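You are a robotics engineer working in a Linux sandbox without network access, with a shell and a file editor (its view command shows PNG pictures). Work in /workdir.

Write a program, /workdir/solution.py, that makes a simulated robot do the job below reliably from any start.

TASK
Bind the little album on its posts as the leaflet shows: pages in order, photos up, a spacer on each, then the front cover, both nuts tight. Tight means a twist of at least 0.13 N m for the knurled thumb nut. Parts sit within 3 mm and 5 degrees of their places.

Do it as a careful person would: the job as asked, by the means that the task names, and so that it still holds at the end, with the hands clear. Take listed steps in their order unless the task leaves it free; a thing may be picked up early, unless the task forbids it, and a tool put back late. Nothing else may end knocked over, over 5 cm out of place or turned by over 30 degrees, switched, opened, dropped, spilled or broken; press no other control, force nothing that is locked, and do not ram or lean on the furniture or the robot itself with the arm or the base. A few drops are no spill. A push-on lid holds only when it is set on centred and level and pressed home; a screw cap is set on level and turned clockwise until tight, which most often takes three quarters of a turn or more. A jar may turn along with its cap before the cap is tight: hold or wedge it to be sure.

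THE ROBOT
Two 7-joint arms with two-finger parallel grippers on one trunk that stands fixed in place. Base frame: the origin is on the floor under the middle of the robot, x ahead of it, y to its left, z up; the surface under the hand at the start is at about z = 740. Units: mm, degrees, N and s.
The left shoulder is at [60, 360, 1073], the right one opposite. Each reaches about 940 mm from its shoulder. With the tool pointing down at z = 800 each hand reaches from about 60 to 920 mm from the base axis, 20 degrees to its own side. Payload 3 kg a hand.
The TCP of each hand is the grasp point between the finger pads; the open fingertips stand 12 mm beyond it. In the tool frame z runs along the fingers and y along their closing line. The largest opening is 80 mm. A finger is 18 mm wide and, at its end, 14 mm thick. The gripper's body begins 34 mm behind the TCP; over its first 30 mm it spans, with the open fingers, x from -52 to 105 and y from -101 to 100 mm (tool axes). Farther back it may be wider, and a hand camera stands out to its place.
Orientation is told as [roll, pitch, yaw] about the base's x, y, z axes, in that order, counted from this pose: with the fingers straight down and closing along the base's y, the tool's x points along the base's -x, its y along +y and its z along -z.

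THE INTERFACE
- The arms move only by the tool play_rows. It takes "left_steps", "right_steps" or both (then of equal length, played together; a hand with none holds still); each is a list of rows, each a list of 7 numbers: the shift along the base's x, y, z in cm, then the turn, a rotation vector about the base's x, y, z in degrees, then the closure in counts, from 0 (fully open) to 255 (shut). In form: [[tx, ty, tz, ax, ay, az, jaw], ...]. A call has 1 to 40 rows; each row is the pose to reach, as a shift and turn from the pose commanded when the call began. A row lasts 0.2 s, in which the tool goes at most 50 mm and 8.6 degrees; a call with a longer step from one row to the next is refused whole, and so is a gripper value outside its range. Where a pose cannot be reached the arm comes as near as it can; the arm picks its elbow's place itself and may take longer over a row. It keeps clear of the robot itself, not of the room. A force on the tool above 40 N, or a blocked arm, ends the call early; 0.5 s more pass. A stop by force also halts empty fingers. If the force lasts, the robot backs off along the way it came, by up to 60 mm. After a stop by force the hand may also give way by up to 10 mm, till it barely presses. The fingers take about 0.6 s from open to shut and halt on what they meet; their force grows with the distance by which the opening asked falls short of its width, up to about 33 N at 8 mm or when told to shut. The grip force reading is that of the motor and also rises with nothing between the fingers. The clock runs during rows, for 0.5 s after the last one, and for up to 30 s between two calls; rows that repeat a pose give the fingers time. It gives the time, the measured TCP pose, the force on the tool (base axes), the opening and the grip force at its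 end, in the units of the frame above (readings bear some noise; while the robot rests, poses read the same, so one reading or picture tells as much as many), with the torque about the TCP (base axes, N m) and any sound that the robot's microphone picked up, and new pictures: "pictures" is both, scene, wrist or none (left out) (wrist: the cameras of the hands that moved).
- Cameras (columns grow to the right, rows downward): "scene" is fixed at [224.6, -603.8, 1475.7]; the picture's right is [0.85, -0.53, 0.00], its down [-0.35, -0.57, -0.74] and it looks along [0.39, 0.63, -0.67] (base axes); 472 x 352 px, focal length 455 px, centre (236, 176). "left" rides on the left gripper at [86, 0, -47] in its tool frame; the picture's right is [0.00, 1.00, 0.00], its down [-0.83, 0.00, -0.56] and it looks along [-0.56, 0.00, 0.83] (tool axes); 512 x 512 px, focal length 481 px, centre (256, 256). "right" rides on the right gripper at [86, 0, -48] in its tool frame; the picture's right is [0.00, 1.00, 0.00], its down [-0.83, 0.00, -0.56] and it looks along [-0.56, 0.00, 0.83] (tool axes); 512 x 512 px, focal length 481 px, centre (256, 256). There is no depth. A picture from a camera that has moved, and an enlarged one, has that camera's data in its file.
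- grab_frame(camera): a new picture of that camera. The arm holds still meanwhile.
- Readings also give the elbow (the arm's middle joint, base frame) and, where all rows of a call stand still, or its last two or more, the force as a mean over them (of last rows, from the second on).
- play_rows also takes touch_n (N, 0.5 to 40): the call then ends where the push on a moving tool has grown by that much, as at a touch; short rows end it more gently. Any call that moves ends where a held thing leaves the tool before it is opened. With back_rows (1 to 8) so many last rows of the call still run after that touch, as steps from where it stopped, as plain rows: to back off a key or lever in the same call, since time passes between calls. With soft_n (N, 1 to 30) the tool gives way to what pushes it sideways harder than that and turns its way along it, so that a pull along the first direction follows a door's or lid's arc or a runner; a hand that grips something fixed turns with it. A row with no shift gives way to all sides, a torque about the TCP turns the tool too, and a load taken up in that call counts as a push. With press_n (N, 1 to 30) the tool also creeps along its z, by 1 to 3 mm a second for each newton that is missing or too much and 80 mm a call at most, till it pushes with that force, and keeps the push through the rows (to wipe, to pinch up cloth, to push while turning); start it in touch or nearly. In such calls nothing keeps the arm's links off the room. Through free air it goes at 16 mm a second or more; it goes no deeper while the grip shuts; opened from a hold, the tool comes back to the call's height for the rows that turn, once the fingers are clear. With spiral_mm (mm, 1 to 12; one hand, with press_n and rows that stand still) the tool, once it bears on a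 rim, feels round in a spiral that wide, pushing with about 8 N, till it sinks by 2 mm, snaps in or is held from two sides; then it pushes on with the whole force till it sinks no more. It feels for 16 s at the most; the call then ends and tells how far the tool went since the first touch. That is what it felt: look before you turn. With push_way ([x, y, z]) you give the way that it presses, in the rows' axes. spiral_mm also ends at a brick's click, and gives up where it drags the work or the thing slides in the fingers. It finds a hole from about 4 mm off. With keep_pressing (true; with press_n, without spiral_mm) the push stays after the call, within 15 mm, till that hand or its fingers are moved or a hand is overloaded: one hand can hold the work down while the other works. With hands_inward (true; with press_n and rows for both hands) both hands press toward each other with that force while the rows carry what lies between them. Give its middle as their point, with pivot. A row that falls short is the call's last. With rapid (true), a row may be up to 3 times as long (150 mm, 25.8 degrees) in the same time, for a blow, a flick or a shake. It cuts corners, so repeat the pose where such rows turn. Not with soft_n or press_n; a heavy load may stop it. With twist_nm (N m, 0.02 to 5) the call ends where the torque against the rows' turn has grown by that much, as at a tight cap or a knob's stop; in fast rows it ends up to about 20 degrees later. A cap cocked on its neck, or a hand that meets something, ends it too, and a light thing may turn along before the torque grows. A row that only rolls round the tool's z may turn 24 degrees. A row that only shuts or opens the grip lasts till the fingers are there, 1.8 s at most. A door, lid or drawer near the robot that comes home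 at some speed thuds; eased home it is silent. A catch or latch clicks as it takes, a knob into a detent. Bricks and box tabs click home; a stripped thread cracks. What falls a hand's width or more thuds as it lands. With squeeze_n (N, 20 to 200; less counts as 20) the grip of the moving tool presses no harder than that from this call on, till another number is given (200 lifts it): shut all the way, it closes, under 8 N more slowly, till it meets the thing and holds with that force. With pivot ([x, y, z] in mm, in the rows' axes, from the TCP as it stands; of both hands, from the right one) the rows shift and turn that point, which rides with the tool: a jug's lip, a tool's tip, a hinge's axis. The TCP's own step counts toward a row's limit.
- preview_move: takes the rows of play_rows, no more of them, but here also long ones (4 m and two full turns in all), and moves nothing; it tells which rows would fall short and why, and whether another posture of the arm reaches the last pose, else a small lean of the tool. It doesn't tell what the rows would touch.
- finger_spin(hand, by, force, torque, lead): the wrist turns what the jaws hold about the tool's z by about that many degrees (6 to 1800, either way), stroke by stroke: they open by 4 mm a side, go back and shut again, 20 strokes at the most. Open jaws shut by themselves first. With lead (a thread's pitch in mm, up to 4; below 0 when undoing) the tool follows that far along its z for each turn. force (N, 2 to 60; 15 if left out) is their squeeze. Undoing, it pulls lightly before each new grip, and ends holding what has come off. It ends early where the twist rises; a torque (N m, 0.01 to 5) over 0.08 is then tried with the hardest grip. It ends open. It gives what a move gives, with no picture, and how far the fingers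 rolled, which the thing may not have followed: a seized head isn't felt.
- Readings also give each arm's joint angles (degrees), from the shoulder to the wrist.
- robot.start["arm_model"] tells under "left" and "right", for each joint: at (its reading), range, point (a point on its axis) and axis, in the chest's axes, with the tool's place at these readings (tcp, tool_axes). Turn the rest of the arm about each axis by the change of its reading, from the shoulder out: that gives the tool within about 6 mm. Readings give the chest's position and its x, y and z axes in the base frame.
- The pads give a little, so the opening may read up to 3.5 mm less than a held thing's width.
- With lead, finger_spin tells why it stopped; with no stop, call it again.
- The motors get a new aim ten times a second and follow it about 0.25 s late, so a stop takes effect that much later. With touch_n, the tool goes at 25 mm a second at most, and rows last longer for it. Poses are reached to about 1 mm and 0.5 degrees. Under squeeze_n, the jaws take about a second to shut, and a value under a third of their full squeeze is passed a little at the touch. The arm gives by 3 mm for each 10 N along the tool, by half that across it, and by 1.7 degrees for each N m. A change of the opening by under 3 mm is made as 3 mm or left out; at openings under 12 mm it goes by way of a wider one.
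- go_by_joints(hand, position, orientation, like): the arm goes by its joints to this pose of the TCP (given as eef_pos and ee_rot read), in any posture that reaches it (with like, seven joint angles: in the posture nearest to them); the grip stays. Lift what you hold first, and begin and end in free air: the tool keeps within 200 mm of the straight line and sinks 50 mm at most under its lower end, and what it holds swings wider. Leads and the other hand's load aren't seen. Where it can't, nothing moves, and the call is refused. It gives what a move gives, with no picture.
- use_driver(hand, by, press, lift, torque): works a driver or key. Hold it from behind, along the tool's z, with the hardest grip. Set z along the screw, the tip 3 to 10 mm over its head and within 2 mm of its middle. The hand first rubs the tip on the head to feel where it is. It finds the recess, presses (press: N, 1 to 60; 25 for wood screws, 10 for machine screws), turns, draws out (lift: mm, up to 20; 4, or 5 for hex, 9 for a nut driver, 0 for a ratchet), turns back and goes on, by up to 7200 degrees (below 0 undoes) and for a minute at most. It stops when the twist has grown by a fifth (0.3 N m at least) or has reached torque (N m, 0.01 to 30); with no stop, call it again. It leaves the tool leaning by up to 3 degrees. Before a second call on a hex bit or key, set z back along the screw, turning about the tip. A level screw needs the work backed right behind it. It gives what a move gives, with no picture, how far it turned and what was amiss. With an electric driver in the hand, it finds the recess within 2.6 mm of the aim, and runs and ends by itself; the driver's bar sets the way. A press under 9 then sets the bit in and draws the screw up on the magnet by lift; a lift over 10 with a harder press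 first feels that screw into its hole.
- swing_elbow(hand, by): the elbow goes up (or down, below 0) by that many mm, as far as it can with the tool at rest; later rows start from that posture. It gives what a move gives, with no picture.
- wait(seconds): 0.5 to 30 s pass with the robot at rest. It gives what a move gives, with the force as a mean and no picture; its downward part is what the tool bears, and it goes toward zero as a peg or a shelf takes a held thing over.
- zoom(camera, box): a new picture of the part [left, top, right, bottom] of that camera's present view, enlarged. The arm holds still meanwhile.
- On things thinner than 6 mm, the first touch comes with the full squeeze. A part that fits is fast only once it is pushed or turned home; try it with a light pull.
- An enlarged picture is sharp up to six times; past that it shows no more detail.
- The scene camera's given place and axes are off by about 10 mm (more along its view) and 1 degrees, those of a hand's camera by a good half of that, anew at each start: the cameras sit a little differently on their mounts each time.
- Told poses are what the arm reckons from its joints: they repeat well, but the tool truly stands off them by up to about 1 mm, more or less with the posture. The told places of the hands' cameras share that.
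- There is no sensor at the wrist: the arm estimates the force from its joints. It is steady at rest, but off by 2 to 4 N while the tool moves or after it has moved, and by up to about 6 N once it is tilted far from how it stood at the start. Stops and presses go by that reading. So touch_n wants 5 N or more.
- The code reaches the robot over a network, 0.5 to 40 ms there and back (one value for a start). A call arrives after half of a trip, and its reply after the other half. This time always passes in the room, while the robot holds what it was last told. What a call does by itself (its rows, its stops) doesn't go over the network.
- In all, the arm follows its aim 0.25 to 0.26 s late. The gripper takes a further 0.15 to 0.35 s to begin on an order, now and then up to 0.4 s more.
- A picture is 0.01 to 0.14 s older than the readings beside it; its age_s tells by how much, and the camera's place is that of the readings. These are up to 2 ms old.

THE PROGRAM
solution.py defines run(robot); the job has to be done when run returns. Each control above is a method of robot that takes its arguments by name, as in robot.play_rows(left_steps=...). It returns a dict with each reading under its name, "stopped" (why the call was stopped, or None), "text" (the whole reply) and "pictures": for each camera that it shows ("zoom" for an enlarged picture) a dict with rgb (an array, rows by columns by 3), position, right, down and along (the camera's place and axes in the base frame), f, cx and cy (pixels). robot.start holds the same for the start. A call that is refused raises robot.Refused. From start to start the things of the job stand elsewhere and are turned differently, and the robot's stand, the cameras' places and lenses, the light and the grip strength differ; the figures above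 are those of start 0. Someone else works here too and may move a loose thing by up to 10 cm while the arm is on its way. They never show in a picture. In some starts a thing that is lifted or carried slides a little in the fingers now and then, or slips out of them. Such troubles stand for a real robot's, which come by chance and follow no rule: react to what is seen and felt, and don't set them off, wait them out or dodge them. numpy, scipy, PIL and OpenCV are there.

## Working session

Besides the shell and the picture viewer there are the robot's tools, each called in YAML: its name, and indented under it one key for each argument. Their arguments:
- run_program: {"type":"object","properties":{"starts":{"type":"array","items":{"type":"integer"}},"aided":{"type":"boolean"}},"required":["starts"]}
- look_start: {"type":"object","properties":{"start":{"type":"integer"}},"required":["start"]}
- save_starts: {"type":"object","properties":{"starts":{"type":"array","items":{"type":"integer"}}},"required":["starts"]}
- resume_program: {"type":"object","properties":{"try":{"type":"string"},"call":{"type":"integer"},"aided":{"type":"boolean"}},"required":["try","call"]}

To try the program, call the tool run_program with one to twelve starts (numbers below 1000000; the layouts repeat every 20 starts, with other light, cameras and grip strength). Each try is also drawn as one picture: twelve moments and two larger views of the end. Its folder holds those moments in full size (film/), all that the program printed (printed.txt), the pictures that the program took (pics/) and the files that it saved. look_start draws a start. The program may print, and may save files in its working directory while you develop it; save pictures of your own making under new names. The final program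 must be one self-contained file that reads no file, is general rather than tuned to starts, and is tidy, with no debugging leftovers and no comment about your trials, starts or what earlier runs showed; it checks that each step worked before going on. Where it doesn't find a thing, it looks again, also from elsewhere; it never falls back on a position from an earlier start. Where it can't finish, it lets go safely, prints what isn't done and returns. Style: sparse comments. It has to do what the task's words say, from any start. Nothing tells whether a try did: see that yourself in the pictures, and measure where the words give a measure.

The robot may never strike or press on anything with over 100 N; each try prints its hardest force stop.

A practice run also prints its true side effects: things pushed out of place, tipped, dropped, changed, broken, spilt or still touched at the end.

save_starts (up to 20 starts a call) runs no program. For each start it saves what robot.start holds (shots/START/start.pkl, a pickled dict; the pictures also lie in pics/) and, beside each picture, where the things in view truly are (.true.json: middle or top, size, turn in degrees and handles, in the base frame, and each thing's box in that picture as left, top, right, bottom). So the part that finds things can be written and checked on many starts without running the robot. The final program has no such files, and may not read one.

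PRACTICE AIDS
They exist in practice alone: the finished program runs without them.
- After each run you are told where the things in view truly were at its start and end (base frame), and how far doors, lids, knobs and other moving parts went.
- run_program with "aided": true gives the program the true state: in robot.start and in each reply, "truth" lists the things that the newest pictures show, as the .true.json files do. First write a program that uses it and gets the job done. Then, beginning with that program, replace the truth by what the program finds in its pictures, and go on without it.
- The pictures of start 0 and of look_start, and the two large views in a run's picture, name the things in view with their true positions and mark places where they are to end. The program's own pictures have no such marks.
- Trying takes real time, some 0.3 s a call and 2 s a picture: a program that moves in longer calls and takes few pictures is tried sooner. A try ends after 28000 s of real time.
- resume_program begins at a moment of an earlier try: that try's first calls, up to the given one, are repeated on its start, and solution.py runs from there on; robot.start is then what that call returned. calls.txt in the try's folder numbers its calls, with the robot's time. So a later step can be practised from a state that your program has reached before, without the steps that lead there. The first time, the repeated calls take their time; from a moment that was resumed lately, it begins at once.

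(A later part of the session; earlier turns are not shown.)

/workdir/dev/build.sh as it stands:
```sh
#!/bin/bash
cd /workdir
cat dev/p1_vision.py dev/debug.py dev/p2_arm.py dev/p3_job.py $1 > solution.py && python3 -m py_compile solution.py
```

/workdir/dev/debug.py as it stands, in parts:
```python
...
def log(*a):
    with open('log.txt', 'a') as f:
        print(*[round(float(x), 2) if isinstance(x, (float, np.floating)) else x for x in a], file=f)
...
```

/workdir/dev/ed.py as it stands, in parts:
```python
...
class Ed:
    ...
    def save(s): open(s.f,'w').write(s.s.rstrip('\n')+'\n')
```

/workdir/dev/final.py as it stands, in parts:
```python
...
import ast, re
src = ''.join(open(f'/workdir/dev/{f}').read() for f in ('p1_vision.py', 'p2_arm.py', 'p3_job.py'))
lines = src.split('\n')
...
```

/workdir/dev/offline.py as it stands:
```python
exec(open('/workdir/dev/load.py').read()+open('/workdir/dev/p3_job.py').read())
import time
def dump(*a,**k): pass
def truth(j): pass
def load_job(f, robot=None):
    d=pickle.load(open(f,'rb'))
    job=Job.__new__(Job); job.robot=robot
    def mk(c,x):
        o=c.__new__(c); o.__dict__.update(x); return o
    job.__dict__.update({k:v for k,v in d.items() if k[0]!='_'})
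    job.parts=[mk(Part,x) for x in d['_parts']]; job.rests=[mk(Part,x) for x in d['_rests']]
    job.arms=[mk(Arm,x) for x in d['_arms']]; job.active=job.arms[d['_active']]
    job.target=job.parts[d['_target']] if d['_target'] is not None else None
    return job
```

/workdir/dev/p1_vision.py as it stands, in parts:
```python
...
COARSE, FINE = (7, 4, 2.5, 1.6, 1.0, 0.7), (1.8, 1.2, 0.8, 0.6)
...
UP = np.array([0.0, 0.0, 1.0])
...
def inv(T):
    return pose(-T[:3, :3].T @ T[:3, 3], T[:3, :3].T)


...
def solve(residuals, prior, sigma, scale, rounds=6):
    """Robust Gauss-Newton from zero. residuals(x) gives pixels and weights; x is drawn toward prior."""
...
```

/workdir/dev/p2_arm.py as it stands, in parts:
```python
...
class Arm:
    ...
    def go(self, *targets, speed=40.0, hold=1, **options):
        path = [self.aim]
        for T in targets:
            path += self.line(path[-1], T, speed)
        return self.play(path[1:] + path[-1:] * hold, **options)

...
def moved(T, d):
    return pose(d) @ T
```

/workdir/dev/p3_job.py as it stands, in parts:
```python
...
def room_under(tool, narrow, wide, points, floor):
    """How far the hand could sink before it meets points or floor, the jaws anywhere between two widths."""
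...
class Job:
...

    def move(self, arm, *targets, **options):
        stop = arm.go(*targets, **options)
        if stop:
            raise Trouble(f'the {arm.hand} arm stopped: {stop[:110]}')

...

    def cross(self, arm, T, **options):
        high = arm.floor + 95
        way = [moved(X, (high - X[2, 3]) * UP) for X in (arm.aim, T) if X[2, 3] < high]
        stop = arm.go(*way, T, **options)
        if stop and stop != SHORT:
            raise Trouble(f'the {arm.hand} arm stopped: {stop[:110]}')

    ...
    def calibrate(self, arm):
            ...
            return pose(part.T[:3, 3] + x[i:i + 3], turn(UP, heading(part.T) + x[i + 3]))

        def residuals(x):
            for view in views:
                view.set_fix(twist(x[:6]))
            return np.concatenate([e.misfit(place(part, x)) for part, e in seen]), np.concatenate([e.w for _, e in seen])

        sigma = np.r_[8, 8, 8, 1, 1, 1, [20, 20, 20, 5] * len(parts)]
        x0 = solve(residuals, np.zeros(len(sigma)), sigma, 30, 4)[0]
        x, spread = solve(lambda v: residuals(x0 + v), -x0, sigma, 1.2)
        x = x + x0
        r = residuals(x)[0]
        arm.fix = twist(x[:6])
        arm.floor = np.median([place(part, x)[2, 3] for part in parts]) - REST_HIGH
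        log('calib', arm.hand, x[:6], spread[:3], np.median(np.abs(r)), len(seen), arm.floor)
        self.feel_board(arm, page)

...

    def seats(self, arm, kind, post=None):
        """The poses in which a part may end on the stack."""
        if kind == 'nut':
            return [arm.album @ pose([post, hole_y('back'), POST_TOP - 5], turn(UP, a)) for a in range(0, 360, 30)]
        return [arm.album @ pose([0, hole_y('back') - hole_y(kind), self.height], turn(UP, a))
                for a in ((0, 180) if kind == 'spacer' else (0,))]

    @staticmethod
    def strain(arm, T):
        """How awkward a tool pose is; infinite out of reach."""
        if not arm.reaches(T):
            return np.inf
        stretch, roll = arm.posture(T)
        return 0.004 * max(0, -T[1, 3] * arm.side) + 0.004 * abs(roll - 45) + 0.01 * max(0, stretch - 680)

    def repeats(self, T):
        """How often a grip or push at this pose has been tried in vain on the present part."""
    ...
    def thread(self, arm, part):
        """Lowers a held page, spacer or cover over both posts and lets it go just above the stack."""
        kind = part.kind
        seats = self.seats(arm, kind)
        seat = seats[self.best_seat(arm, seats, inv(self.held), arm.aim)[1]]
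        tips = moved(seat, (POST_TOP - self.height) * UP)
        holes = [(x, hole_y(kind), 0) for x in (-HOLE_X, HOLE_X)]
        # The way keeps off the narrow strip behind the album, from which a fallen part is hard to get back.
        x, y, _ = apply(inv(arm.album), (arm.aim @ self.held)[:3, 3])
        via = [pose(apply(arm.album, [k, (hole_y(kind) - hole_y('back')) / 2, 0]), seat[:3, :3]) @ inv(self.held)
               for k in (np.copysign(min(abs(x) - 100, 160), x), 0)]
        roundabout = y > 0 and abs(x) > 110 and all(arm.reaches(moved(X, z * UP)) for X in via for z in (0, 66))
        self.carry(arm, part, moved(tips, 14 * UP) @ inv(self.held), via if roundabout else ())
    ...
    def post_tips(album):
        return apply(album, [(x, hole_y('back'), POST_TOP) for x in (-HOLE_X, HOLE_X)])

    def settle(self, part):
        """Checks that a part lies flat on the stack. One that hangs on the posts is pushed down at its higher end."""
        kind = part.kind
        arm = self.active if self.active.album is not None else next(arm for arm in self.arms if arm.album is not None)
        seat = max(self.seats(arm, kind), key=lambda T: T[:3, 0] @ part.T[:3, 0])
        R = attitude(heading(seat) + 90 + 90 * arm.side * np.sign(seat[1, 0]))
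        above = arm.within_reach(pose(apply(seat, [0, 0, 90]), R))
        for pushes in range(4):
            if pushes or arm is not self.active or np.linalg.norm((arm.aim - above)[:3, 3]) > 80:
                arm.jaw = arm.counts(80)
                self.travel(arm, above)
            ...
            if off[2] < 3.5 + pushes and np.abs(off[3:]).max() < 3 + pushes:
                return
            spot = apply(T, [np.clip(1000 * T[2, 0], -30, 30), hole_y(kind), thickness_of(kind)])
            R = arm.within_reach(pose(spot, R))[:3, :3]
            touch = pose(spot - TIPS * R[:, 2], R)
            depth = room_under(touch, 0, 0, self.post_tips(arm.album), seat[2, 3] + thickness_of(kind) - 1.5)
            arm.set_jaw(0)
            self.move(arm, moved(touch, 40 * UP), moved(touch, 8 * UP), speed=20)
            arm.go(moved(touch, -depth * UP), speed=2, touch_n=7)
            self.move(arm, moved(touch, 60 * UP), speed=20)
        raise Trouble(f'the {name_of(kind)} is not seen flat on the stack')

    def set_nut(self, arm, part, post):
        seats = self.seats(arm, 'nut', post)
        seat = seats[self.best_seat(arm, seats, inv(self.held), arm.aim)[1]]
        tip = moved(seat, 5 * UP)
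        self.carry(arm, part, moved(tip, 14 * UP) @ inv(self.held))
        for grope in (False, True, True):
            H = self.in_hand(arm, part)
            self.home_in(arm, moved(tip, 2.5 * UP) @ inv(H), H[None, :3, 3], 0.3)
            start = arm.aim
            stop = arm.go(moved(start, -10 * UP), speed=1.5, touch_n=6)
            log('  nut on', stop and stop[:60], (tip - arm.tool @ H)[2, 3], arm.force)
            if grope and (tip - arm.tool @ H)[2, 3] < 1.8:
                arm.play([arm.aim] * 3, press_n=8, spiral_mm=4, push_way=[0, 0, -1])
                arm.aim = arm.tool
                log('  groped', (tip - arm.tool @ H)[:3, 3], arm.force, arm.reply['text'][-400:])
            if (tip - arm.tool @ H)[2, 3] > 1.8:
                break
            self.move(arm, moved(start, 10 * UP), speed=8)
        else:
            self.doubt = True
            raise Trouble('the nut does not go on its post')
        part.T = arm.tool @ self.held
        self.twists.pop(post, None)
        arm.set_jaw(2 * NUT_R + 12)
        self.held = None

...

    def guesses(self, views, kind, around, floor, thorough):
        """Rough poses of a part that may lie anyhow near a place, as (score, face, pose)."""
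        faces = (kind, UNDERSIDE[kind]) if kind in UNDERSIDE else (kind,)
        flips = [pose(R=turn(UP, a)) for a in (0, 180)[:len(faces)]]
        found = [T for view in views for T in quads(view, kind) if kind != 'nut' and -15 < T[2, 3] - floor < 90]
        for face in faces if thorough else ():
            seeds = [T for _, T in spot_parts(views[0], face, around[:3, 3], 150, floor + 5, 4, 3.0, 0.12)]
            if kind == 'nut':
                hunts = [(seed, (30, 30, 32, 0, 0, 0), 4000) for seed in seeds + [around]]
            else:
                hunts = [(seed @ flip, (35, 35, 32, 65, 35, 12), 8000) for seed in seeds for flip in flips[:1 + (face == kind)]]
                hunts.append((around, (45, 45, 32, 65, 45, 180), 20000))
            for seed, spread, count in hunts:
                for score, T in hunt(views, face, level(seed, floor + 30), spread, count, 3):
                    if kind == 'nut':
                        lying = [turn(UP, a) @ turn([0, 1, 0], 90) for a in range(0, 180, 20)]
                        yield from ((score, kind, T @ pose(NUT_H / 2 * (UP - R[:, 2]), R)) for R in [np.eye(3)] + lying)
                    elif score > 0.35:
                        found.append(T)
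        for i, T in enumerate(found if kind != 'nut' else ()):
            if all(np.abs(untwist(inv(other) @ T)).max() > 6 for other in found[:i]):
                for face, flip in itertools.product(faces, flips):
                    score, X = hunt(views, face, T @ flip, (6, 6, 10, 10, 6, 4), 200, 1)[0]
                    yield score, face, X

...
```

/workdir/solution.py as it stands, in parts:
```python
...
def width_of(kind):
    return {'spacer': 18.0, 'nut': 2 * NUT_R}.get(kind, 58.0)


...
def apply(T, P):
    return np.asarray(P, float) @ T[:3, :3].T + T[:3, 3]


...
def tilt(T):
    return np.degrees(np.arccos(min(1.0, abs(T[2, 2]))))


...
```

```bash
cd /workdir; cat > /tmp/e2.py <<'EOF'
import sys; sys.path.insert(0,'dev'); from ed import Ed
e=Ed('p3_job.py')
e.sub('''        """Checks that a part lies flat on the stack. One that hangs on the posts is pushed down at its higher end."""
''','''        """Checks that a part lies flat on the stack. One that hangs on the posts is pushed down, and slid to the middle."""
''')
e.sub("""            arm.go(moved(touch, -depth * UP), speed=2, touch_n=7)
""","""            if arm.go(moved(touch, -depth * UP), speed=2, touch_n=7) and pushes:
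                arm.go(moved(arm.aim, 1.5 * (seat - T)[:3, 3] * [1, 1, 0]), speed=0.5, hold=3, press_n=10)
                arm.aim = arm.tool
""")
e.sub("""        x0 = solve(residuals, np.zeros(len(sigma)), sigma, 30, 4)[0]
        x, spread = solve(lambda v: residuals(x0 + v), -x0, sigma, 1.2)
        x = x + x0
        r = residuals(x)[0]
""","""        x0 = solve(residuals, np.zeros(len(sigma)), sigma, 30, 4)[0]
        x = x0 + solve(lambda v: residuals(x0 + v), -x0, sigma, 1.2)[0]
""")
e.sub("log('calib', arm.hand, x[:6], spread[:3], np.median(np.abs(r)), len(seen), arm.floor)","log('calib', arm.hand, x[:6], np.median(np.abs(residuals(x)[0])), len(seen), arm.floor)")
e.sub("""            stop = arm.go(moved(start, -10 * UP), speed=1.5, touch_n=6)
            log('  nut on', stop and stop[:60], (tip - arm.tool @ H)[2, 3], arm.force)
""","""            arm.go(moved(start, -10 * UP), speed=1.5, touch_n=6)
            log('  nut on', str(arm.reply['stopped'])[:60], (tip - arm.tool @ H)[2, 3], arm.force)
""")
e.save()
EOF
python3 /tmp/e2.py; grep -n "solve(" dev/p1_vision.py dev/p3_job.py; python3 dev/final.py; sed -n 60,330p dev/p1_vision.py
```

```text
dev/p1_vision.py:381:def solve(residuals, prior, sigma, scale, rounds=6):
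dev/p1_vision.py:389:        x = x - np.linalg.solve(H, J.T @ (w * r) + (x - prior) / sigma ** 2)
dev/p1_vision.py:404:            T = T @ twist(solve(lambda v: stack_up(edges, T @ twist(v)), untwist(inv(T) @ T0), sigma,
dev/p3_job.py:276:        x0 = solve(residuals, np.zeros(len(sigma)), sigma, 30, 4)[0]
dev/p3_job.py:277:        x = x0 + solve(lambda v: residuals(x0 + v), -x0, sigma, 1.2)[0]
unused in move {'self'}
unused in cross {'self'}
unused in guesses {'self'}
1860 lines; over 125 columns: [472, 485, 514, 1188, 1411, 1720]
def untwist(T):
    return np.r_[T[:3, 3], Rotation.from_matrix(T[:3, :3]).as_rotvec(degrees=True)]


def inv(T):
    return pose(-T[:3, :3].T @ T[:3, 3], T[:3, :3].T)


def apply(T, P):
    return np.asarray(P, float) @ T[:3, :3].T + T[:3, 3]


def unit(v):
    v = np.asarray(v, float)
    return v / (np.linalg.norm(v, axis=-1, keepdims=True) + 1e-12)


def heading(T):
    return np.degrees(np.arctan2(T[1, 0], T[0, 0]))


def tilt(T):
    return np.degrees(np.arccos(min(1.0, abs(T[2, 2]))))


def wrap(degrees):
    return (degrees + 180.0) % 360.0 - 180.0


def chroma(rgb):
    c = np.log(np.maximum(rgb, 0) + 4.0)
    return np.stack([c[..., 0] - c[..., 1], c[..., 2] - c[..., 1]], -1)


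def likeness(rgb, kind):
    c, kind = chroma(rgb), kind.split()[0]
    t = np.array(TINT[kind]) * 0.95
    size = np.linalg.norm(t)
    along = c @ t / size
    across = np.abs(c[..., 0] * t[1] - c[..., 1] * t[0]) / size
    strong = np.clip((along / size - 0.3) / 0.35, 0, 1)
    if kind not in ('red', 'yellow', 'nut'):
        strong = strong * np.clip(((3.2 if kind in ('cover', 'back') else 2.2) - along / size) / 0.5, 0, 1)
    return (strong * np.exp(-(across / (0.04 + 0.26 * np.abs(along))) ** 4)).astype(np.float32)


def board_grey(rgb, guess=None):
    """The board's colour in a picture: the bluest of the big dull patches, or the one nearest a guess."""
    px = cv2.resize(rgb, (96, 96), interpolation=cv2.INTER_AREA).reshape(-1, 3)
    px = px[(px.min(1) > 35) & (px.max(1) < 254)]
    if len(px) < 200:
        return np.zeros(2) if guess is None else guess
    c = chroma(px)
    count, edges, _ = np.histogram2d(c[:, 0], c[:, 1], bins=90, range=[[-0.45, 0.45]] * 2)
    count = cv2.GaussianBlur(count, (0, 0), 1.5)
    peaks = (edges[:-1] + 0.005)[np.argwhere((count == cv2.dilate(count, np.ones((5, 5)))) & (count > 0))]
    share = np.array([(np.linalg.norm(c - p, axis=1) < 0.04).mean() for p in peaks])
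    if guess is None:
        ok = (share > 0.06) & (peaks[:, 1] < 0.25) & (peaks[:, 0] > -0.2)
        rank = peaks[:, 1] - peaks[:, 0] + 0.2 * share
    else:
        off = np.linalg.norm(peaks - guess, axis=1)
        ok = (share > 0.02) & (off < 0.13)
        rank = 0.15 * share - off
    if not ok.any():
        return np.zeros(2) if guess is None else guess
    best = peaks[ok][np.argmax(rank[ok])]
    return c[np.linalg.norm(c - best, axis=1) < 0.04].mean(0)


class View:
    """One picture with its camera. `fix` corrects the told camera pose."""

    def __init__(self, pic, fix=None, grey=None, fingers=None):
        u, _, vt = np.linalg.svd(np.column_stack([pic['right'], pic['down'], pic['along']]))
        self.told = pose(pic['position'], u @ vt)
        self.f, self.c = float(pic['f']), np.array([pic['cx'], pic['cy']], float) - 0.5
        rgb = pic['rgb'].astype(np.float32)
        self.grey = board_grey(rgb, grey)
        gain = np.exp([-self.grey[0], 0.0, -self.grey[1]]).astype(np.float32)
        self.img = cv2.GaussianBlur(rgb * gain, (0, 0), 0.7)
        self.size = np.array(rgb.shape[1::-1])
        self.free = np.ones(rgb.shape[:2], np.uint8)
        self.set_fix(np.eye(4) if fix is None else fix)
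        for corners in fingers or ():
            self.cover_up(corners)

    def set_fix(self, fix):
        self.T = self.told @ fix
        self.eye = self.T[:3, 3]

    def cover_up(self, corners):
        uv = np.clip(self.px(corners), -5000, 5000).astype(np.int32)
        cv2.fillConvexPoly(self.free, cv2.convexHull(uv), 0)

    def depth(self, P):
        return (np.asarray(P) - self.eye) @ self.T[:3, 2]

    def px(self, P):
        Q = (np.asarray(P, float) - self.eye) @ self.T[:3, :3]
        return Q[..., :2] / np.maximum(Q[..., 2:], 1.0) * self.f + self.c

    def hit(self, uv, z):
        d = (np.asarray(uv, float) - self.c) / self.f
        d = np.concatenate([d, np.ones(d.shape[:-1] + (1,))], -1) @ self.T[:3, :3].T
        return self.eye + d * ((z - self.eye[2]) / np.minimum(d[..., 2:], -0.2))

    def at(self, uv):
        m = np.clip(uv, -10, 4000).astype(np.float32).reshape(-1, uv.shape[-2], 2)
        return cv2.remap(self.img, m, None, cv2.INTER_LINEAR, borderMode=cv2.BORDER_REPLICATE).reshape(
            uv.shape[:-1] + (3,))

    def shows(self, uv, P=None):
        """Which pixels are in the picture, and either clear of the fingers or those of points P before them."""
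        inside = np.all((uv >= 2) & (uv <= self.size - 3), -1)
        ij = np.clip(np.round(uv), 0, self.size - 1).astype(int)
        before = False if P is None else (P - self.tool[:3, 3]) @ self.tool[:3, 0] > 13
        return inside & ((self.free[ij[..., 1], ij[..., 0]] > 0) | before)

    def plan(self, centre, half, z, step):
        """The picture laid flat on the plane at height z: points, colours and where they are seen."""
        g = np.arange(-round(half / step), round(half / step) + 1) * step
        P = np.stack(np.meshgrid(centre[0] + g, centre[1] + g, [z], indexing='ij'), -1)[:, :, 0]
        uv = self.px(P)
        return P, self.at(uv), self.shows(uv) & (self.depth(P) > 20)


def stencil(kind, x, y):
    """Masks in the part frame: bare face, pictured face, and the ring around the part."""
    if kind == 'nut':
        r = np.hypot(x, y)
        return r < NUT_R - 1, np.zeros(x.shape, bool), (r > NUT_R + 7) & (r < NUT_R + 13)
    out = np.maximum(np.abs(x) - LENGTH / 2, np.abs(y) - width_of(kind) / 2)
    ring = (out > 3) & (out < 12)
    if kind in PAGES:
        marked = (np.abs(x) < 66) & (y > -24) & (y < 5)
        bare = (out < -1) & ((y > 10) | (np.abs(x) > 69))
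    elif kind == 'cover':
        marked = (np.abs(x) < 42) & (y > -19) & (y < 3)
        bare = (out < -1) & ((np.abs(x) > 47) | (y > 8) | (y < -23))
    else:
        marked = np.zeros(x.shape, bool)
        bare = out < -1
    return bare, marked, ring


def spot_parts(view, kind, centre, half, z, most, step, least=0.3):
    """Rough poses of flat parts of one kind around a centre, best first, as (score, pose)."""
    size = length_of(kind) / 2 + 18
    P, rgb, seen = view.plan(centre, half + size, z + thickness_of(kind) / 2, step)
    seen = seen.astype(np.float32)
    like = likeness(rgb, kind) * seen
    if like.sum() * step ** 2 < 120:
        return []
    c = chroma(rgb)
    if kind in PAGES:
        mark = np.clip((c[..., 1] - c[..., 0] - 0.2) / 0.3, 0, 1).astype(np.float32) * seen * (1 - like)
    else:
        mark = seen - like
    n = int(size / step)
    gx, gy = np.meshgrid(*[np.arange(-n, n + 1) * step] * 2, indexing='ij')
    best = np.full(seen.shape, -1.0, np.float32)
    best_angle = np.zeros(seen.shape, np.float32)

    def mean(img, mask):
        k = mask.astype(np.float32) / mask.sum()
        share = cv2.filter2D(seen, -1, k, borderType=cv2.BORDER_CONSTANT)
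        return cv2.filter2D(img, -1, k, borderType=cv2.BORDER_CONSTANT) / np.maximum(share, 0.55)

    for angle in np.arange(0, {'spacer': 180, 'back': 180, 'nut': 1}.get(kind, 360), 5.0):
        ca, sa = np.cos(np.radians(angle)), np.sin(np.radians(angle))
        bare, marked, ring = stencil(kind, gx * ca + gy * sa, gy * ca - gx * sa)
        score = mean(like, bare)
        if marked.any():
            score = score * (0.45 + 0.55 * np.minimum(mean(mark, marked) / 0.6, 1))
        score = score - 1.3 * mean(like, ring)
        better = score > best
        best[better], best_angle[better] = score[better], angle
    best[np.abs(P[..., :2] - np.asarray(centre)[:2]).max(-1) > half] = -1
    found = []
    while len(found) < most and best.max() > least:
        i = np.unravel_index(np.argmax(best), best.shape)
        T = pose([P[i][0], P[i][1], z], turn(UP, best_angle[i]))
        found.append((float(best[i]), T))
        local = apply(inv(T), P)
        best[(np.abs(local[..., 0]) < size + 4) & (np.abs(local[..., 1]) < width_of(kind))] = -1
    return found


@functools.cache
def outline(kind):
    """Points on a part's top edges and the way out of the material there; which are on holes, which on photos."""
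    a, b, top = LENGTH / 2, width_of(kind) / 2, thickness_of(kind)
    rows = []
    for s in (-1, 1):
        rows += [(x, s * b, top, 0, s, 0) for x in np.arange(-a + 1, a - 0.9, 2.0)]
        rows += [(s * a, y, top, s, 0, 0) for y in np.arange(-b + 2, b - 1, 2.0)]
        for t in np.arange(24) * np.pi / 12 if kind != 'back' else ():
            rows.append((s * HOLE_X + HOLE_R * np.cos(t), hole_y(kind) + HOLE_R * np.sin(t), top, -np.cos(t), -np.sin(t), 1))
        for middle in (-48, 0, 48) if kind in PAGES else ():
            rows += [(middle + x, -9.5 + s * 16.5, top + PHOTO, 0, s, 2) for x in np.arange(-18, 19, 4.0)]
    rows = np.array(rows)
    return rows[:, :3], rows[:, 3:] * [1, 1, 0], rows[:, 5] == 1, rows[:, 5] == 2


def nut_outline(eye):
    """The same for the silhouette of a nut, seen from `eye` in its own frame."""
    t = np.arange(48) * np.pi / 24
    N = np.c_[np.cos(t), np.sin(t), 0 * t]
    far = ((eye - NUT_R * N) * N).sum(1) < 0
    above = eye[2] > NUT_H / 2
    P = np.r_[(NUT_R - 0.2) * N + np.where(far == above, NUT_H - 0.2, 0.2)[:, None] * UP,
              BORE_R * N[::2] + above * NUT_H * UP]
    N = np.r_[N, -N[::2]]
    along = np.cross(N, UP)
    away = np.hypot(*eye[:2])
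    for s in (-1, 1) if away > 3 * NUT_R else ():
        n = turn(UP, s * np.degrees(np.arccos(NUT_R / away))) @ unit(eye * [1, 1, 0])
        P = np.r_[P, (NUT_R - 0.1) * n + np.arange(1, NUT_H)[:, None] * UP]
        N, along = (np.r_[a, np.tile(b, (len(P) - len(a), 1))] for a, b in ((N, n), (along, UP)))
    return P, N, along


class Edges:
    """Measured edge points: model points P, pixels uv, normals n in the picture and weights w."""

    def __init__(self, view, P, uv, n, w, tried, found):
        self.view, self.found = view, found[tried]
        self.P, self.uv, self.n, self.w = (a[tried & found] for a in (P, uv, n, w))
        self.lengthwise = np.zeros(len(self.found), bool)

    def misfit(self, T):
        return ((self.view.px(apply(T, self.P)) - self.uv) * self.n).sum(1)


def profiles(view, T, P, N, along, reach):
    """Colours along the picture normals of model edge points, within `reach` mm to both sides."""
    W = apply(T, P)
    uv = view.px(W)
    t = unit(view.px(W + 0.1 * along @ T[:3, :3].T) - uv)
    n = np.c_[t[:, 1], -t[:, 0]]
    out = ((view.px(W + 0.1 * N @ T[:3, :3].T) - uv) * n).sum(1) * 10
    n *= np.where(out < 0, -1, 1)[:, None]
    rise = ((view.px(W + 0.1 * T[:3, 2]) - uv) * n).sum(1) * 10
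    half = np.maximum(np.hypot(out * reach, rise * 0.7 * min(reach, 2)), 3.0)
    ok = view.shows(uv - 3 * n, W) & view.shows(uv + 3 * n, W) & (view.depth(W) > 20)
    steps = int(np.ceil(2 * half[ok].max())) + 4 if ok.any() else 5
    s = np.arange(-steps, steps + 1) * 0.5
    line = uv[:, None] + n[:, None] * s[None, :, None]
    colours = sum(view.at(line + k * t[:, None]) for k in (-1.0, 0.0, 1.0)) / 3
    return uv, n, s, colours, (np.abs(s)[None] <= half[:, None]) & view.shows(line, W[:, None]), ok


def peak(g, i):
    rows = np.arange(len(g))
    i = np.clip(i, 1, g.shape[1] - 2)
    a, b, c = g[rows, i - 1], g[rows, i], g[rows, i + 1]
    return i + np.clip(0.5 * (a - c) / np.minimum(a - 2 * b + c, -1e-6), -1, 1)


def slope(colours):
    d = np.zeros_like(colours)
    d[:, 2:-2] = colours[:, 4:] - colours[:, :-4]
    return d


def colour_end(like, within, k):
    total = np.pad(np.cumsum(like, 1), ((0, 0), (k, k)), mode='edge')
    g = (2 * total[:, k:-k] - total[:, :-2 * k] - total[:, 2 * k:]) / k * within
    return np.roll(g, 1, 1) / 2 + g / 2
```

```bash
cd /workdir; sed -n 330,570p dev/p1_vision.py; cat dev/final.py; cat dev/smoke.py
```

```text
def nut_edges(view, T, reach):
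    P, N, along = nut_outline(apply(inv(T), view.eye))
    uv, n, s, colours, within, ok = profiles(view, T, P, N, along, reach)
    if reach > 2:
        ok &= np.hypot(P[:, 0], P[:, 1]) > 2 * BORE_R
    brass = colours @ np.float32([0.6, 0.4, -1.0])
    g = colour_end(brass, within, 4) * (np.roll(likeness(colours, 'nut'), 5, 1) > 0.2)
    uv = uv + n * (s[0] + 0.5 * peak(g, g.argmax(1)))[:, None]
    return Edges(view, P, uv, n, np.ones(len(P)), ok, g.max(1) > 5)


def part_edges(view, kind, T, reach):
    """Far off, the part's edge is where its colour ends; near, a clear step at or before that place."""
    if kind == 'nut':
        return nut_edges(view, T, reach)
    P, N, hole, photo = outline(kind)
    eye = apply(inv(T), view.eye)
    # the colour of pages and spacers goes on down their sides; that of the covers doesn't
    facing = (((eye - P) * N).sum(1) > 0) & ~hole & (kind.split()[0] not in ('cover', 'back'))
    P = np.where((facing & ~photo)[:, None], P * [1, 1, 0] + 0.3 * UP, P)
    uv, n, s, colours, within, ok = profiles(view, T, P, N, np.cross(N, UP), reach)
    zoom = view.f / np.maximum(view.depth(apply(T, P)), 20)
    ok &= ~photo | (~facing & (zoom > 3))
    if kind in PAGES:
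        bare = 3 - PHOTO * (eye[1] + 26) / max(eye[2] - 7, 1)
        ok &= (P[:, 1] > -28.9) | (np.abs(P[:, 0]) > 70) | (bare * zoom > 6) | (zoom <= 3)
    like = likeness(colours, kind)
    if reach > 2:
        like[photo] = 1 - like[photo]
        g = colour_end(like, within, 9)
        i = g.argmax(1)
        ok &= ~hole & ~(photo & (N[:, 1] < 0))
        good = g.max(1) > 0.35
    else:
        light = colours[photo].min(2)
        like[photo] = light > 0.7 * light.max(1, keepdims=True)
        g = np.linalg.norm(slope(colours), axis=2)
        g[photo] *= slope(light) < 0
        top = (g >= np.roll(g, 1, 1)) & (g > np.roll(g, -1, 1)) & within & (np.roll(like, 5, 1) > 0.25)
        top[facing] &= (np.roll(like, -4, 1) < 0.8 * np.roll(like, 5, 1))[facing]
        strong = top & (g > np.maximum(0.4 * (g * top).max(1, keepdims=True), 7.0))
        i = np.where(facing, (g * strong).argmax(1), strong.argmax(1))
        good = strong.any(1)
    uv = uv + n * (s[0] + 0.5 * peak(g, i))[:, None]
    edges = Edges(view, P, uv, n, np.where(facing, 0.4, 1.0), ok, good)
    edges.lengthwise = np.abs(N[ok, 0]) > 0.45
    return edges


def solve(residuals, prior, sigma, scale, rounds=6):
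    """Robust Gauss-Newton from zero. residuals(x) gives pixels and weights; x is drawn toward prior."""
    x = np.zeros(len(sigma))
    for _ in range(rounds):
        r, w = residuals(x)
        J = np.column_stack([(residuals(x + 1e-3 * e)[0] - r) * 1e3 for e in np.eye(len(x))])
        w = w / (1 + (r / scale) ** 2) ** 2 / 2.0 ** 2
        H = J.T @ (J * w[:, None]) + np.diag(1 / sigma ** 2)
        x = x - np.linalg.solve(H, J.T @ (w * r) + (x - prior) / sigma ** 2)
    return x, np.sqrt(np.diag(np.linalg.inv(H)))


def stack_up(edges, T):
    return np.concatenate([e.misfit(T) for e in edges]), np.concatenate([e.w for e in edges])


def refine(measure, T0, sigma, reaches, least=30):
    """Fits a pose to the edges that measure(T, reach) finds. Gives the pose and the share of edges that fit."""
    T, sigma = T0, np.array(sigma, float)
    for reach in reaches:
        edges = measure(T, reach)
        zoom = np.mean([e.view.f / max(e.view.depth(T[:3, 3]), 50) for e in edges])
        if sum(len(e.P) for e in edges) >= 8:
            T = T @ twist(solve(lambda v: stack_up(edges, T @ twist(v)), untwist(inv(T) @ T0), sigma,
                                max(1.2, 0.7 * reach * zoom))[0])
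    fits = np.concatenate([e.found for e in edges])
    fits[fits.copy()] = np.abs(stack_up(edges, T)[0]) < max(1.0, 0.3 * zoom)
    lengthwise = np.concatenate([e.lengthwise for e in edges])
    share = fits.sum() / max(least, len(fits))
    return T, min(share, 0.25 + fits[lengthwise].mean()) if lengthwise.any() else share


@functools.cache
def probes(kind):
    """Points on and around a part's top face, in groups, and what its colour counts in each group."""
    a, b = length_of(kind) / 2, width_of(kind) / 2
    x, y = np.random.default_rng(0).uniform(-1, 1, (2, 20000)) * [[a + 13], [b + 13]]
    bare, marked, ring = stencil(kind, x, y)
    ends = (np.abs(x) > a - 10) & (np.abs(y) < b)
    groups = [(bare, 0.7), (bare & ends, 0.3), (ring, -0.7), (ring & ends, -0.3), (marked, -0.4)]
    picks = [(np.flatnonzero(mask)[:int(110 * abs(weight))], weight) for mask, weight in groups if mask.any()]
    i = np.concatenate([i for i, _ in picks])
    member = np.repeat(np.eye(len(picks)), [len(i) for i, _ in picks], 0)
    z = NUT_H / 2 if kind == 'nut' else thickness_of(kind)
    return np.c_[x[i], y[i], np.full(len(i), z)], member, np.array([weight for _, weight in picks])


@functools.lru_cache(10)
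def colour_map(view, kind):
    return cv2.GaussianBlur(likeness(view.img, kind), (0, 0), 2)


def hunt(views, kind, T, spread, count=1500, most=8):
    """Likely poses of a part within a spread (mm and degrees) of a guess, by its colour alone, as (score, pose)."""
    P, member, weights = probes(kind)
    corners = np.array([(x, y, 0) for x in (-1, 1) for y in (-1, 1)]) * [length_of(kind) / 2, width_of(kind) / 2, 0]
    likes = [colour_map(view, kind) for view in views]
    rng, spread = np.random.default_rng(0), np.array(spread, float)

    def axes(v):
        return (Rotation.from_rotvec(v[:, 3:] * [0, 0, 1], degrees=True) *
                Rotation.from_rotvec(v[:, 3:] * [1, 1, 0], degrees=True)).as_matrix()

    def placed(v, points):
        return apply(T, points @ axes(v).transpose(0, 2, 1) + v[:, None, :3])

    def rate(v):
        X, (middle, over), scores, facing = placed(v, P), placed(v, np.outer((0, 1), UP)).swapaxes(0, 1), [], []
        for view, like in zip(views, likes):
            uv = view.px(X)
            seen = view.shows(uv, X)
            ij = np.clip(uv, 0, view.size - 1).astype(int)
            doubt = 0.12 * member.sum(0)
            share = ((like[ij[..., 1], ij[..., 0]] * seen) @ member + 0.3 * doubt) / (seen @ member + doubt)
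            scores.append(share @ weights)
            facing.append(np.clip(((over - middle) * unit(view.eye - middle)).sum(1), 0.15, 0.7) ** 2)
        return np.average(scores, 0, facing)

    def leaders(v, score, n, apart):
        C, left, kept = placed(v, corners), score.copy(), []
        while len(kept) < n and left.max() > -9:
            kept.append(left.argmax())
            left[np.linalg.norm(C - C[kept[-1]], axis=2).max(1) < apart] = -9
        return kept

    v = rng.uniform(-1, 1, (count, 6)) * spread
    for step in (10, 6, 4, 2, 0):
        score = np.concatenate([rate(v[i:i + 1000]) for i in range(0, len(v), 1000)])
        kept = leaders(v, score, 40 if step else most, max(step, 6))
        v, score = v[kept], score[kept]
        if step:
            v = np.r_[v, np.clip(np.repeat(v, 25, 0) + rng.normal(size=(25 * len(v), 6)) * np.minimum(0.7 * step, spread), -spread, spread)]
    return [(s, T @ pose(x[:3], R)) for s, x, R in zip(score, v, axes(v))]


def quads(view, kind):
    """Poses of a flat part that fit the four corners of one of the biggest patches of its colour."""
    patches = cv2.morphologyEx(np.uint8(likeness(view.img, kind) > 0.5), cv2.MORPH_OPEN, np.ones((3, 3)))
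    corners = np.array([(1, 1, 0), (1, -1, 0), (-1, -1, 0), (-1, 1, 0)]) * [LENGTH / 2, width_of(kind) / 2, 0]
    lens = np.array([[view.f, 0, view.c[0]], [0, view.f, view.c[1]], [0, 0, 1]])
    hulls = map(cv2.convexHull, cv2.findContours(patches, cv2.RETR_EXTERNAL, cv2.CHAIN_APPROX_SIMPLE)[0])
    for hull in sorted((h for h in hulls if len(h) > 3 and cv2.contourArea(h) > 800), key=cv2.contourArea)[-3:]:
        uv = cv2.approxPolyN(np.float32(hull), 4).reshape(4, 2).astype(float)
        for first in (0, 1):
            for r, t, miss in zip(*cv2.solvePnPGeneric(corners, np.roll(uv, first, 0), lens, None, flags=cv2.SOLVEPNP_IPPE)[1:]):
                if miss < 8:
                    T = view.T @ pose(t.ravel(), cv2.Rodrigues(r)[0])
                    yield T @ pose(R=turn([1, 0, 0], 180 * (T[2, 2] < 0)))


def fit_part(views, kind, T, sigma, reaches=COARSE, spread=None):
    """Fits a part's pose from a guess. While the fit is poor, it also starts from likely poses within a spread."""
    def fit(start, steps):
        return refine(lambda X, reach: [part_edges(view, kind, X, reach) for view in views], start, sigma, steps,
                      15 if kind == 'nut' else 30)

    best = fit(T, reaches)
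    for _, start in hunt(views, kind, T, spread) if spread and best[1] < 0.7 else ():
        other = fit(start, COARSE[1:])
        if other[1] > best[1] + 0.05:
            best = other
        if best[1] > 0.7:
            break
    return best


def fit_held(view, kind, H):
    """Fits a part in the fingers. It is taken to have slid along its length only where the picture clearly says so."""
    T = view.tool @ H
    if kind == 'nut':
        sigma, reaches, spread = np.array([0.6, 0.6, 2, 3, 3, 0.1]), (4, 2.5, 1.5, 1.0), (8, 8, 6, 0, 0, 0)
    else:
        roll = np.degrees(np.arcsin(abs(H[2, 1])))
        sigma, reaches, spread = np.array([0.5, 1, 3, 0.7 + 0.2 * roll, 4, 0.3]), (1.8,) + FINE, (35, 0.5, 9, 1 + roll, 25, 0.5)
    still = fit_part([view], kind, T, sigma, reaches)
    slid = fit_part([view], kind, T, sigma + [5, 0, 0, 0, 0, 0], reaches, spread)
    return slid if slid[1] > still[1] + 0.1 else still


def post_edges(view, T, low, reach):
    """The middle lines of both posts above height `low` of the album."""
    P = np.array([(x, hole_y('back'), z) for x in (-HOLE_X, HOLE_X) for z in np.arange(low + 1.5, POST_TOP - 2, 0.7)])
    side = unit(np.cross(UP, P - apply(inv(T), view.eye)))
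    uv, n, s, colours, within, ok = profiles(view, T, P, side, np.tile(UP, (len(P), 1)), reach + POST_R + 0.5)
    r = 2 * np.abs(((view.px(apply(T, P + POST_R * side)) - uv) * n).sum(1))
    g = np.minimum(np.linalg.norm(slope(colours), axis=2), 60) * within
    brass = likeness(colours, 'nut')
    k = np.arange(len(s))
    score = np.zeros_like(g)
    for i in np.flatnonzero(ok):
        a, b = np.interp(k - r[i], k, g[i]), np.interp(k + r[i], k, g[i])
        score[i] = (np.sqrt(a * b) + 0.15 * (a + b)) * uniform_filter1d(brass[i], 2 * int(r[i]) + 1)
    uv = uv + n * (s[0] + 0.5 * peak(score, score.argmax(1)))[:, None]
    return Edges(view, P, uv, n, np.ones(len(P)), ok, score.max(1) > 6)


def page_order(view, foot):
    """The pages in the order of the leaflet's steps. A step shows its new page, with its photos, in full colour."""
    uv = np.stack(np.meshgrid(*[np.arange(n) for n in view.size]), -1)
    ray = np.dstack([(uv - view.c) / view.f, np.ones(uv.shape[:2])]) @ view.T[:3, :3].T
    across, high = ray[..., 1] / ray[..., 0], ray[..., 2] / ray[..., 0]
    free = (view.eye[2] + high * (foot[0] - view.eye[0]) > foot[2]) & (view.free > 0)
    c = chroma(view.img) + [-0.05, 0.1]

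    def glow(tint, spread):
        along = np.maximum(c @ unit(tint), 0)
        off = np.linalg.norm(c - along[..., None] * unit(tint), axis=2) / (along + 1e-3)
        full = np.minimum(along / np.linalg.norm(tint), 1) ** 3 * np.exp(-(off / spread) ** 2)
        return cv2.GaussianBlur((full * free).astype(np.float32), (0, 0), 11)

    photos = glow((-0.7, 0.55), 0.35)
    places = {}
    for kind in PAGES:
        score = np.sqrt(glow(TINT[kind], 0.22) * photos)
        for _, _, at in places.values():
            score[np.linalg.norm(uv - at, axis=2) < 50] = 0
        i = np.unravel_index(score.argmax(), score.shape)
        log('  leaflet', kind, score.max(), score[np.linalg.norm(uv - uv[i], axis=2) > 45].max(), high[i])
        if score.max() < max(0.004, 1.3 * score[np.linalg.norm(uv - uv[i], axis=2) > 45].max()):
            return None
        places[kind] = across[i], np.arctan(high[i]), uv[i]
    heights = np.sort([place[1] for place in places.values()])
    split = heights[np.diff(heights).argmax()]
    return sorted(PAGES, key=lambda kind: (places[kind][1] <= split, -places[kind][0]))
"""Builds the clean solution.py from the parts."""
import ast, re
src = ''.join(open(f'/workdir/dev/{f}').read() for f in ('p1_vision.py', 'p2_arm.py', 'p3_job.py'))
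lines = src.split('\n')
drop = {i for i, l in enumerate(lines) if l.endswith('# DEV')}
for node in ast.walk(ast.parse(src)):
    if isinstance(node, ast.Expr) and isinstance(node.value, ast.Call) and getattr(node.value.func, 'id', '') in ('log', 'dump', 'postmortem', 'truth'):
        drop |= set(range(node.lineno - 1, node.end_lineno))
out = '\n'.join(l for i, l in enumerate(lines) if i not in drop)
compile(out, 'solution.py', 'exec')
assert not re.search(r'(?<![\w.])(log|dump|postmortem|truth|open)\(', re.sub(r'#.*', '', out))
open('/workdir/solution.py', 'w').write(out)
tree = ast.parse(out)
for f in ast.walk(tree):
    if isinstance(f, ast.FunctionDef):
        stored = {n.id for n in ast.walk(f) if isinstance(n, ast.Name) and isinstance(n.ctx, ast.Store)} | {a.arg for a in f.args.args}
        loaded = {n.id for n in ast.walk(f) if isinstance(n, ast.Name) and isinstance(n.ctx, ast.Load)}
        if stored - loaded - {'_'}: print('unused in', f.name, stored - loaded - {'_'})
        if len(re.findall(r'\b%s\b' % f.name, out)) < 2 and f.name not in ('__init__', 'run'): print('unused function', f.name)
for n in tree.body:
    if isinstance(n, ast.Assign):
        for t in ast.walk(n.targets[0]):
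            if isinstance(t, ast.Name) and len(re.findall(r'\b%s\b' % t.id, out)) < 2: print('unused constant', t.id)
print(len(out.split('\n')), 'lines; over 125 columns:', [i + 1 for i, l in enumerate(out.split('\n')) if len(l) > 125])
exec(open('/workdir/dev/offline.py').read())
import glob
def mock(job):
    def play(self, path, **o):
        path = list(path); self.paths = getattr(self, 'paths', []) + [path]
        prev = self.aim
        for T in path:
            d = untwist(inv(prev) @ T)
            assert np.linalg.norm(d[:3]) < 50 and (np.linalg.norm(d[3:]) < 8.6 or o.get('rapid')), d
            prev = T
        self.aim = path[-1]; self.reading = moved(path[-1], -self.shift); self.reply = {'stopped': None, 't': 0, 'text': ''}
    Arm.play = play
    Arm.unwind = lambda self: None
    Job.in_hand = lambda self, arm, part: self.held
for st in ('1004', '1013', '1016', '1014'):
    f = sorted(glob.glob(f'runs/024_start{st}/state_*'), key=lambda s: float(s.split('_')[-1][:-4]))[0]
    job = load_job(f); job.futile = []; mock(job)
    job.parts = [p for p in job.parts if p is not job.target]
    for part in list(job.parts):
        if part.kind not in ('spacer', 'cover', 'green'): continue
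        c, arm, G = job.plan(part)
        if arm is None: print(st, part.kind, 'no direct'); continue
        arm.aim = moved(part.grasp(G), 12 * UP); job.held = inv(G); arm.paths = []; T0 = part.T
        job.thread(arm, part); part.T = T0
        P = np.array([apply(inv(arm.album), (T @ inv(G))[:3, 3]) for T in arm.paths[0]])
        print(st, part.kind, arm.hand, len(P), P[::max(1, len(P) // 7)].round().astype(int).tolist())
job = load_job(sorted(glob.glob('runs/024_start1005/state_*'))[-1]); job.futile = []
for _ in range(4):
    T = job.target.T; job.shove(job.target); job.target.T = T
```

```bash
cd /workdir; cat > /tmp/e3.py <<'EOF'
import sys; sys.path.insert(0,'dev'); from ed import Ed
e=Ed('p1_vision.py')
e.sub("    return x, np.sqrt(np.diag(np.linalg.inv(H)))\n","    return x\n")
e.sub("max(1.2, 0.7 * reach * zoom))[0])","max(1.2, 0.7 * reach * zoom)))")
e.sub("""            v = np.r_[v, np.clip(np.repeat(v, 25, 0) + rng.normal(size=(25 * len(v), 6)) * np.minimum(0.7 * step, spread), -spread, spread)]
""","""            jitter = rng.normal(size=(25 * len(v), 6)) * np.minimum(0.7 * step, spread)
            v = np.r_[v, np.clip(np.repeat(v, 25, 0) + jitter, -spread, spread)]
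""")
e.sub("""            for r, t, miss in zip(*cv2.solvePnPGeneric(corners, np.roll(uv, first, 0), lens, None, flags=cv2.SOLVEPNP_IPPE)[1:]):
""","""            solutions = cv2.solvePnPGeneric(corners, np.roll(uv, first, 0), lens, None, flags=cv2.SOLVEPNP_IPPE)
            for r, t, miss in zip(*solutions[1:]):
""")
e.sub("""        sigma, reaches, spread = np.array([0.5, 1, 3, 0.7 + 0.2 * roll, 4, 0.3]), (1.8,) + FINE, (35, 0.5, 9, 1 + roll, 25, 0.5)
""","""        sigma, reaches = np.array([0.5, 1, 3, 0.7 + 0.2 * roll, 4, 0.3]), (1.8,) + FINE
        spread = (35, 0.5, 9, 1 + roll, 25, 0.5)
""")
e.save()
e=Ed('p3_job.py')
e.sub("sigma, 30, 4)[0]\n","sigma, 30, 4)\n")
e.sub("-x0, sigma, 1.2)[0]\n","-x0, sigma, 1.2)\n")
e.sub("    def move(self, arm, *targets, **options):","    @staticmethod\n    def move(arm, *targets, **options):")
e.sub("    def cross(self, arm, T, **options):","    @staticmethod\n    def cross(arm, T, **options):")
e.sub("    def guesses(self, views,","    @staticmethod\n    def guesses(views,")
e.save()
EOF
python3 /tmp/e3.py; python3 dev/final.py; awk 'length>125 {print FILENAME": "NR": "$0}' solution.py; grep -n "solve(" dev/*.py | grep -v "_v[0-9]" | cut -c1-150
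```

```text
1866 lines; over 125 columns: [1193, 1416, 1726]
solution.py: 1193:         return tilt(part.T) < 5 and any(np.all(np.abs(apply(inv(rest.T), part.T[:3, 3])) < [30, 30, 4]) for rest in self.rests)
solution.py: 1416:             drop = max(0, 1.0 - room_under(seat @ inv(H), width_of(kind), width_of(kind) + 10, self.post_tips(arm.album), under))
solution.py: 1726:                 hunts = [(seed @ flip, (35, 35, 32, 65, 35, 12), 8000) for seed in seeds for flip in flips[:1 + (face == kind)]]
dev/p1_vision.py:381:def solve(residuals, prior, sigma, scale, rounds=6):
dev/p1_vision.py:389:        x = x - np.linalg.solve(H, J.T @ (w * r) + (x - prior) / sigma ** 2)
dev/p1_vision.py:404:            T = T @ twist(solve(lambda v: stack_up(edges, T @ twist(v)), untwist(inv(T) @ T0), sigma,
dev/p3_job.py:278:        x0 = solve(residuals, np.zeros(len(sigma)), sigma, 30, 4)
dev/p3_job.py:279:        x = x0 + solve(lambda v: residuals(x0 + v), -x0, sigma, 1.2)
dev/p3_old.py:214:        x0 = solve(residuals, np.zeros(len(sigma)), sigma, 30, 4)[0]
dev/p3_old.py:215:        x, spread = solve(lambda v: residuals(x0 + v), -x0, sigma, 1.2)
dev/t2.py:26:    x,sp=solve(res,np.zeros(len(sig)),sig,30,rounds=4)
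dev/t2.py:28:    x,sp=solve(lambda y:res(x0+y),-x0,sig,1.5,rounds=6); x=x+x0
```

```bash
cd /workdir; cat > /tmp/e4.py <<'EOF'
import sys; sys.path.insert(0,'dev'); from ed import Ed
e=Ed('p3_job.py')
e.sub("""        return tilt(part.T) < 5 and any(np.all(np.abs(apply(inv(rest.T), part.T[:3, 3])) < [30, 30, 4]) for rest in self.rests)
""","""        offsets = [np.abs(apply(inv(rest.T), part.T[:3, 3])) for rest in self.rests]
        return tilt(part.T) < 5 and any(np.all(offset < [30, 30, 4]) for offset in offsets)
""")
e.sub("""            drop = max(0, 1.0 - room_under(seat @ inv(H), width_of(kind), width_of(kind) + 10, self.post_tips(arm.album), under))
""","""            drop = max(0, 1.0 - room_under(seat @ inv(H), size, size + 10, self.post_tips(arm.album), under))
""")
e.sub("""        kind = part.kind
        seats = self.seats(arm, kind)
""","""        kind, size = part.kind, width_of(part.kind)
        seats = self.seats(arm, kind)
""")
e.sub("""                hunts = [(seed @ flip, (35, 35, 32, 65, 35, 12), 8000) for seed in seeds for flip in flips[:1 + (face == kind)]]
""","""                hunts = [(seed @ flip, (35, 35, 32, 65, 35, 12), 8000)
                         for seed in seeds for flip in flips[:1 + (face == kind)]]
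""")
e.save()
EOF
python3 /tmp/e4.py; bash dev/build.sh; timeout 500 python3 dev/smoke.py 2>&1 | tail -12 | cut -c1-200; python3 dev/final.py; grep -n "#" solution.py; python3 -m pyflakes solution.py 2>&1 | head; cp solution.py dev/final_a.py
```

```text
  home 0 0.035
  enter None 0.0 11.5 [ 1.3 -0.8 -1.2]
  down None 11.5 [ 1.3 -0.8 -1.2]
1014 green left 31 [[-208, 66, 12], [-170, 41, 32], [-126, 12, 65], [-103, 0, 65], [-49, 0, 65], [-1, 0, 65], [0, 0, 67], [0, 0, 66]]
shove spacer right -19.7 1 [ 790.28 -185.17  769.42] [ 781.95 -172.7   769.74] 15.0
  shoved [ 781.95 -172.7   769.74] None
shove spacer right -68.052 1 [ 790.28 -185.17  769.42] [ 781.95 -172.7   769.74] 15.0
  shoved [ 781.95 -172.7   769.74] None
shove spacer right -106.419 1 [ 790.28 -185.17  769.42] [ 781.95 -172.7   769.74] 15.0
  shoved [ 781.95 -172.7   769.74] None
shove spacer right -102.754 1 [ 790.28 -185.17  769.42] [ 781.95 -172.7   769.74] 15.0
  shoved [ 781.95 -172.7   769.74] None
1868 lines; over 125 columns: []
11:# Part frame: origin under the middle, x along the length, y toward the holes, z up. Sizes in mm.
17:# log(R/G), log(B/G) after balancing on the grey board
349:    # the colour of pages and spacers goes on down their sides; that of the covers doesn't
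571:# the hand camera's nominal pose in the tool frame
846:        # a shallow grip that leans holds by the fingers' lower corners
870:    # Moving
918:    # Looking
1110:    # Planning
1276:    # Handling
1407:        # The way keeps off the narrow strip behind the album, from which a fallen part is hard to get back.
1567:        # The twist is noisy, so many readings are set against those of the empty hand. Those count at which the
1568:        # knurl spreads the slipping jaws.
1673:    # Recovering
python3.13: No module named pyflakes
```

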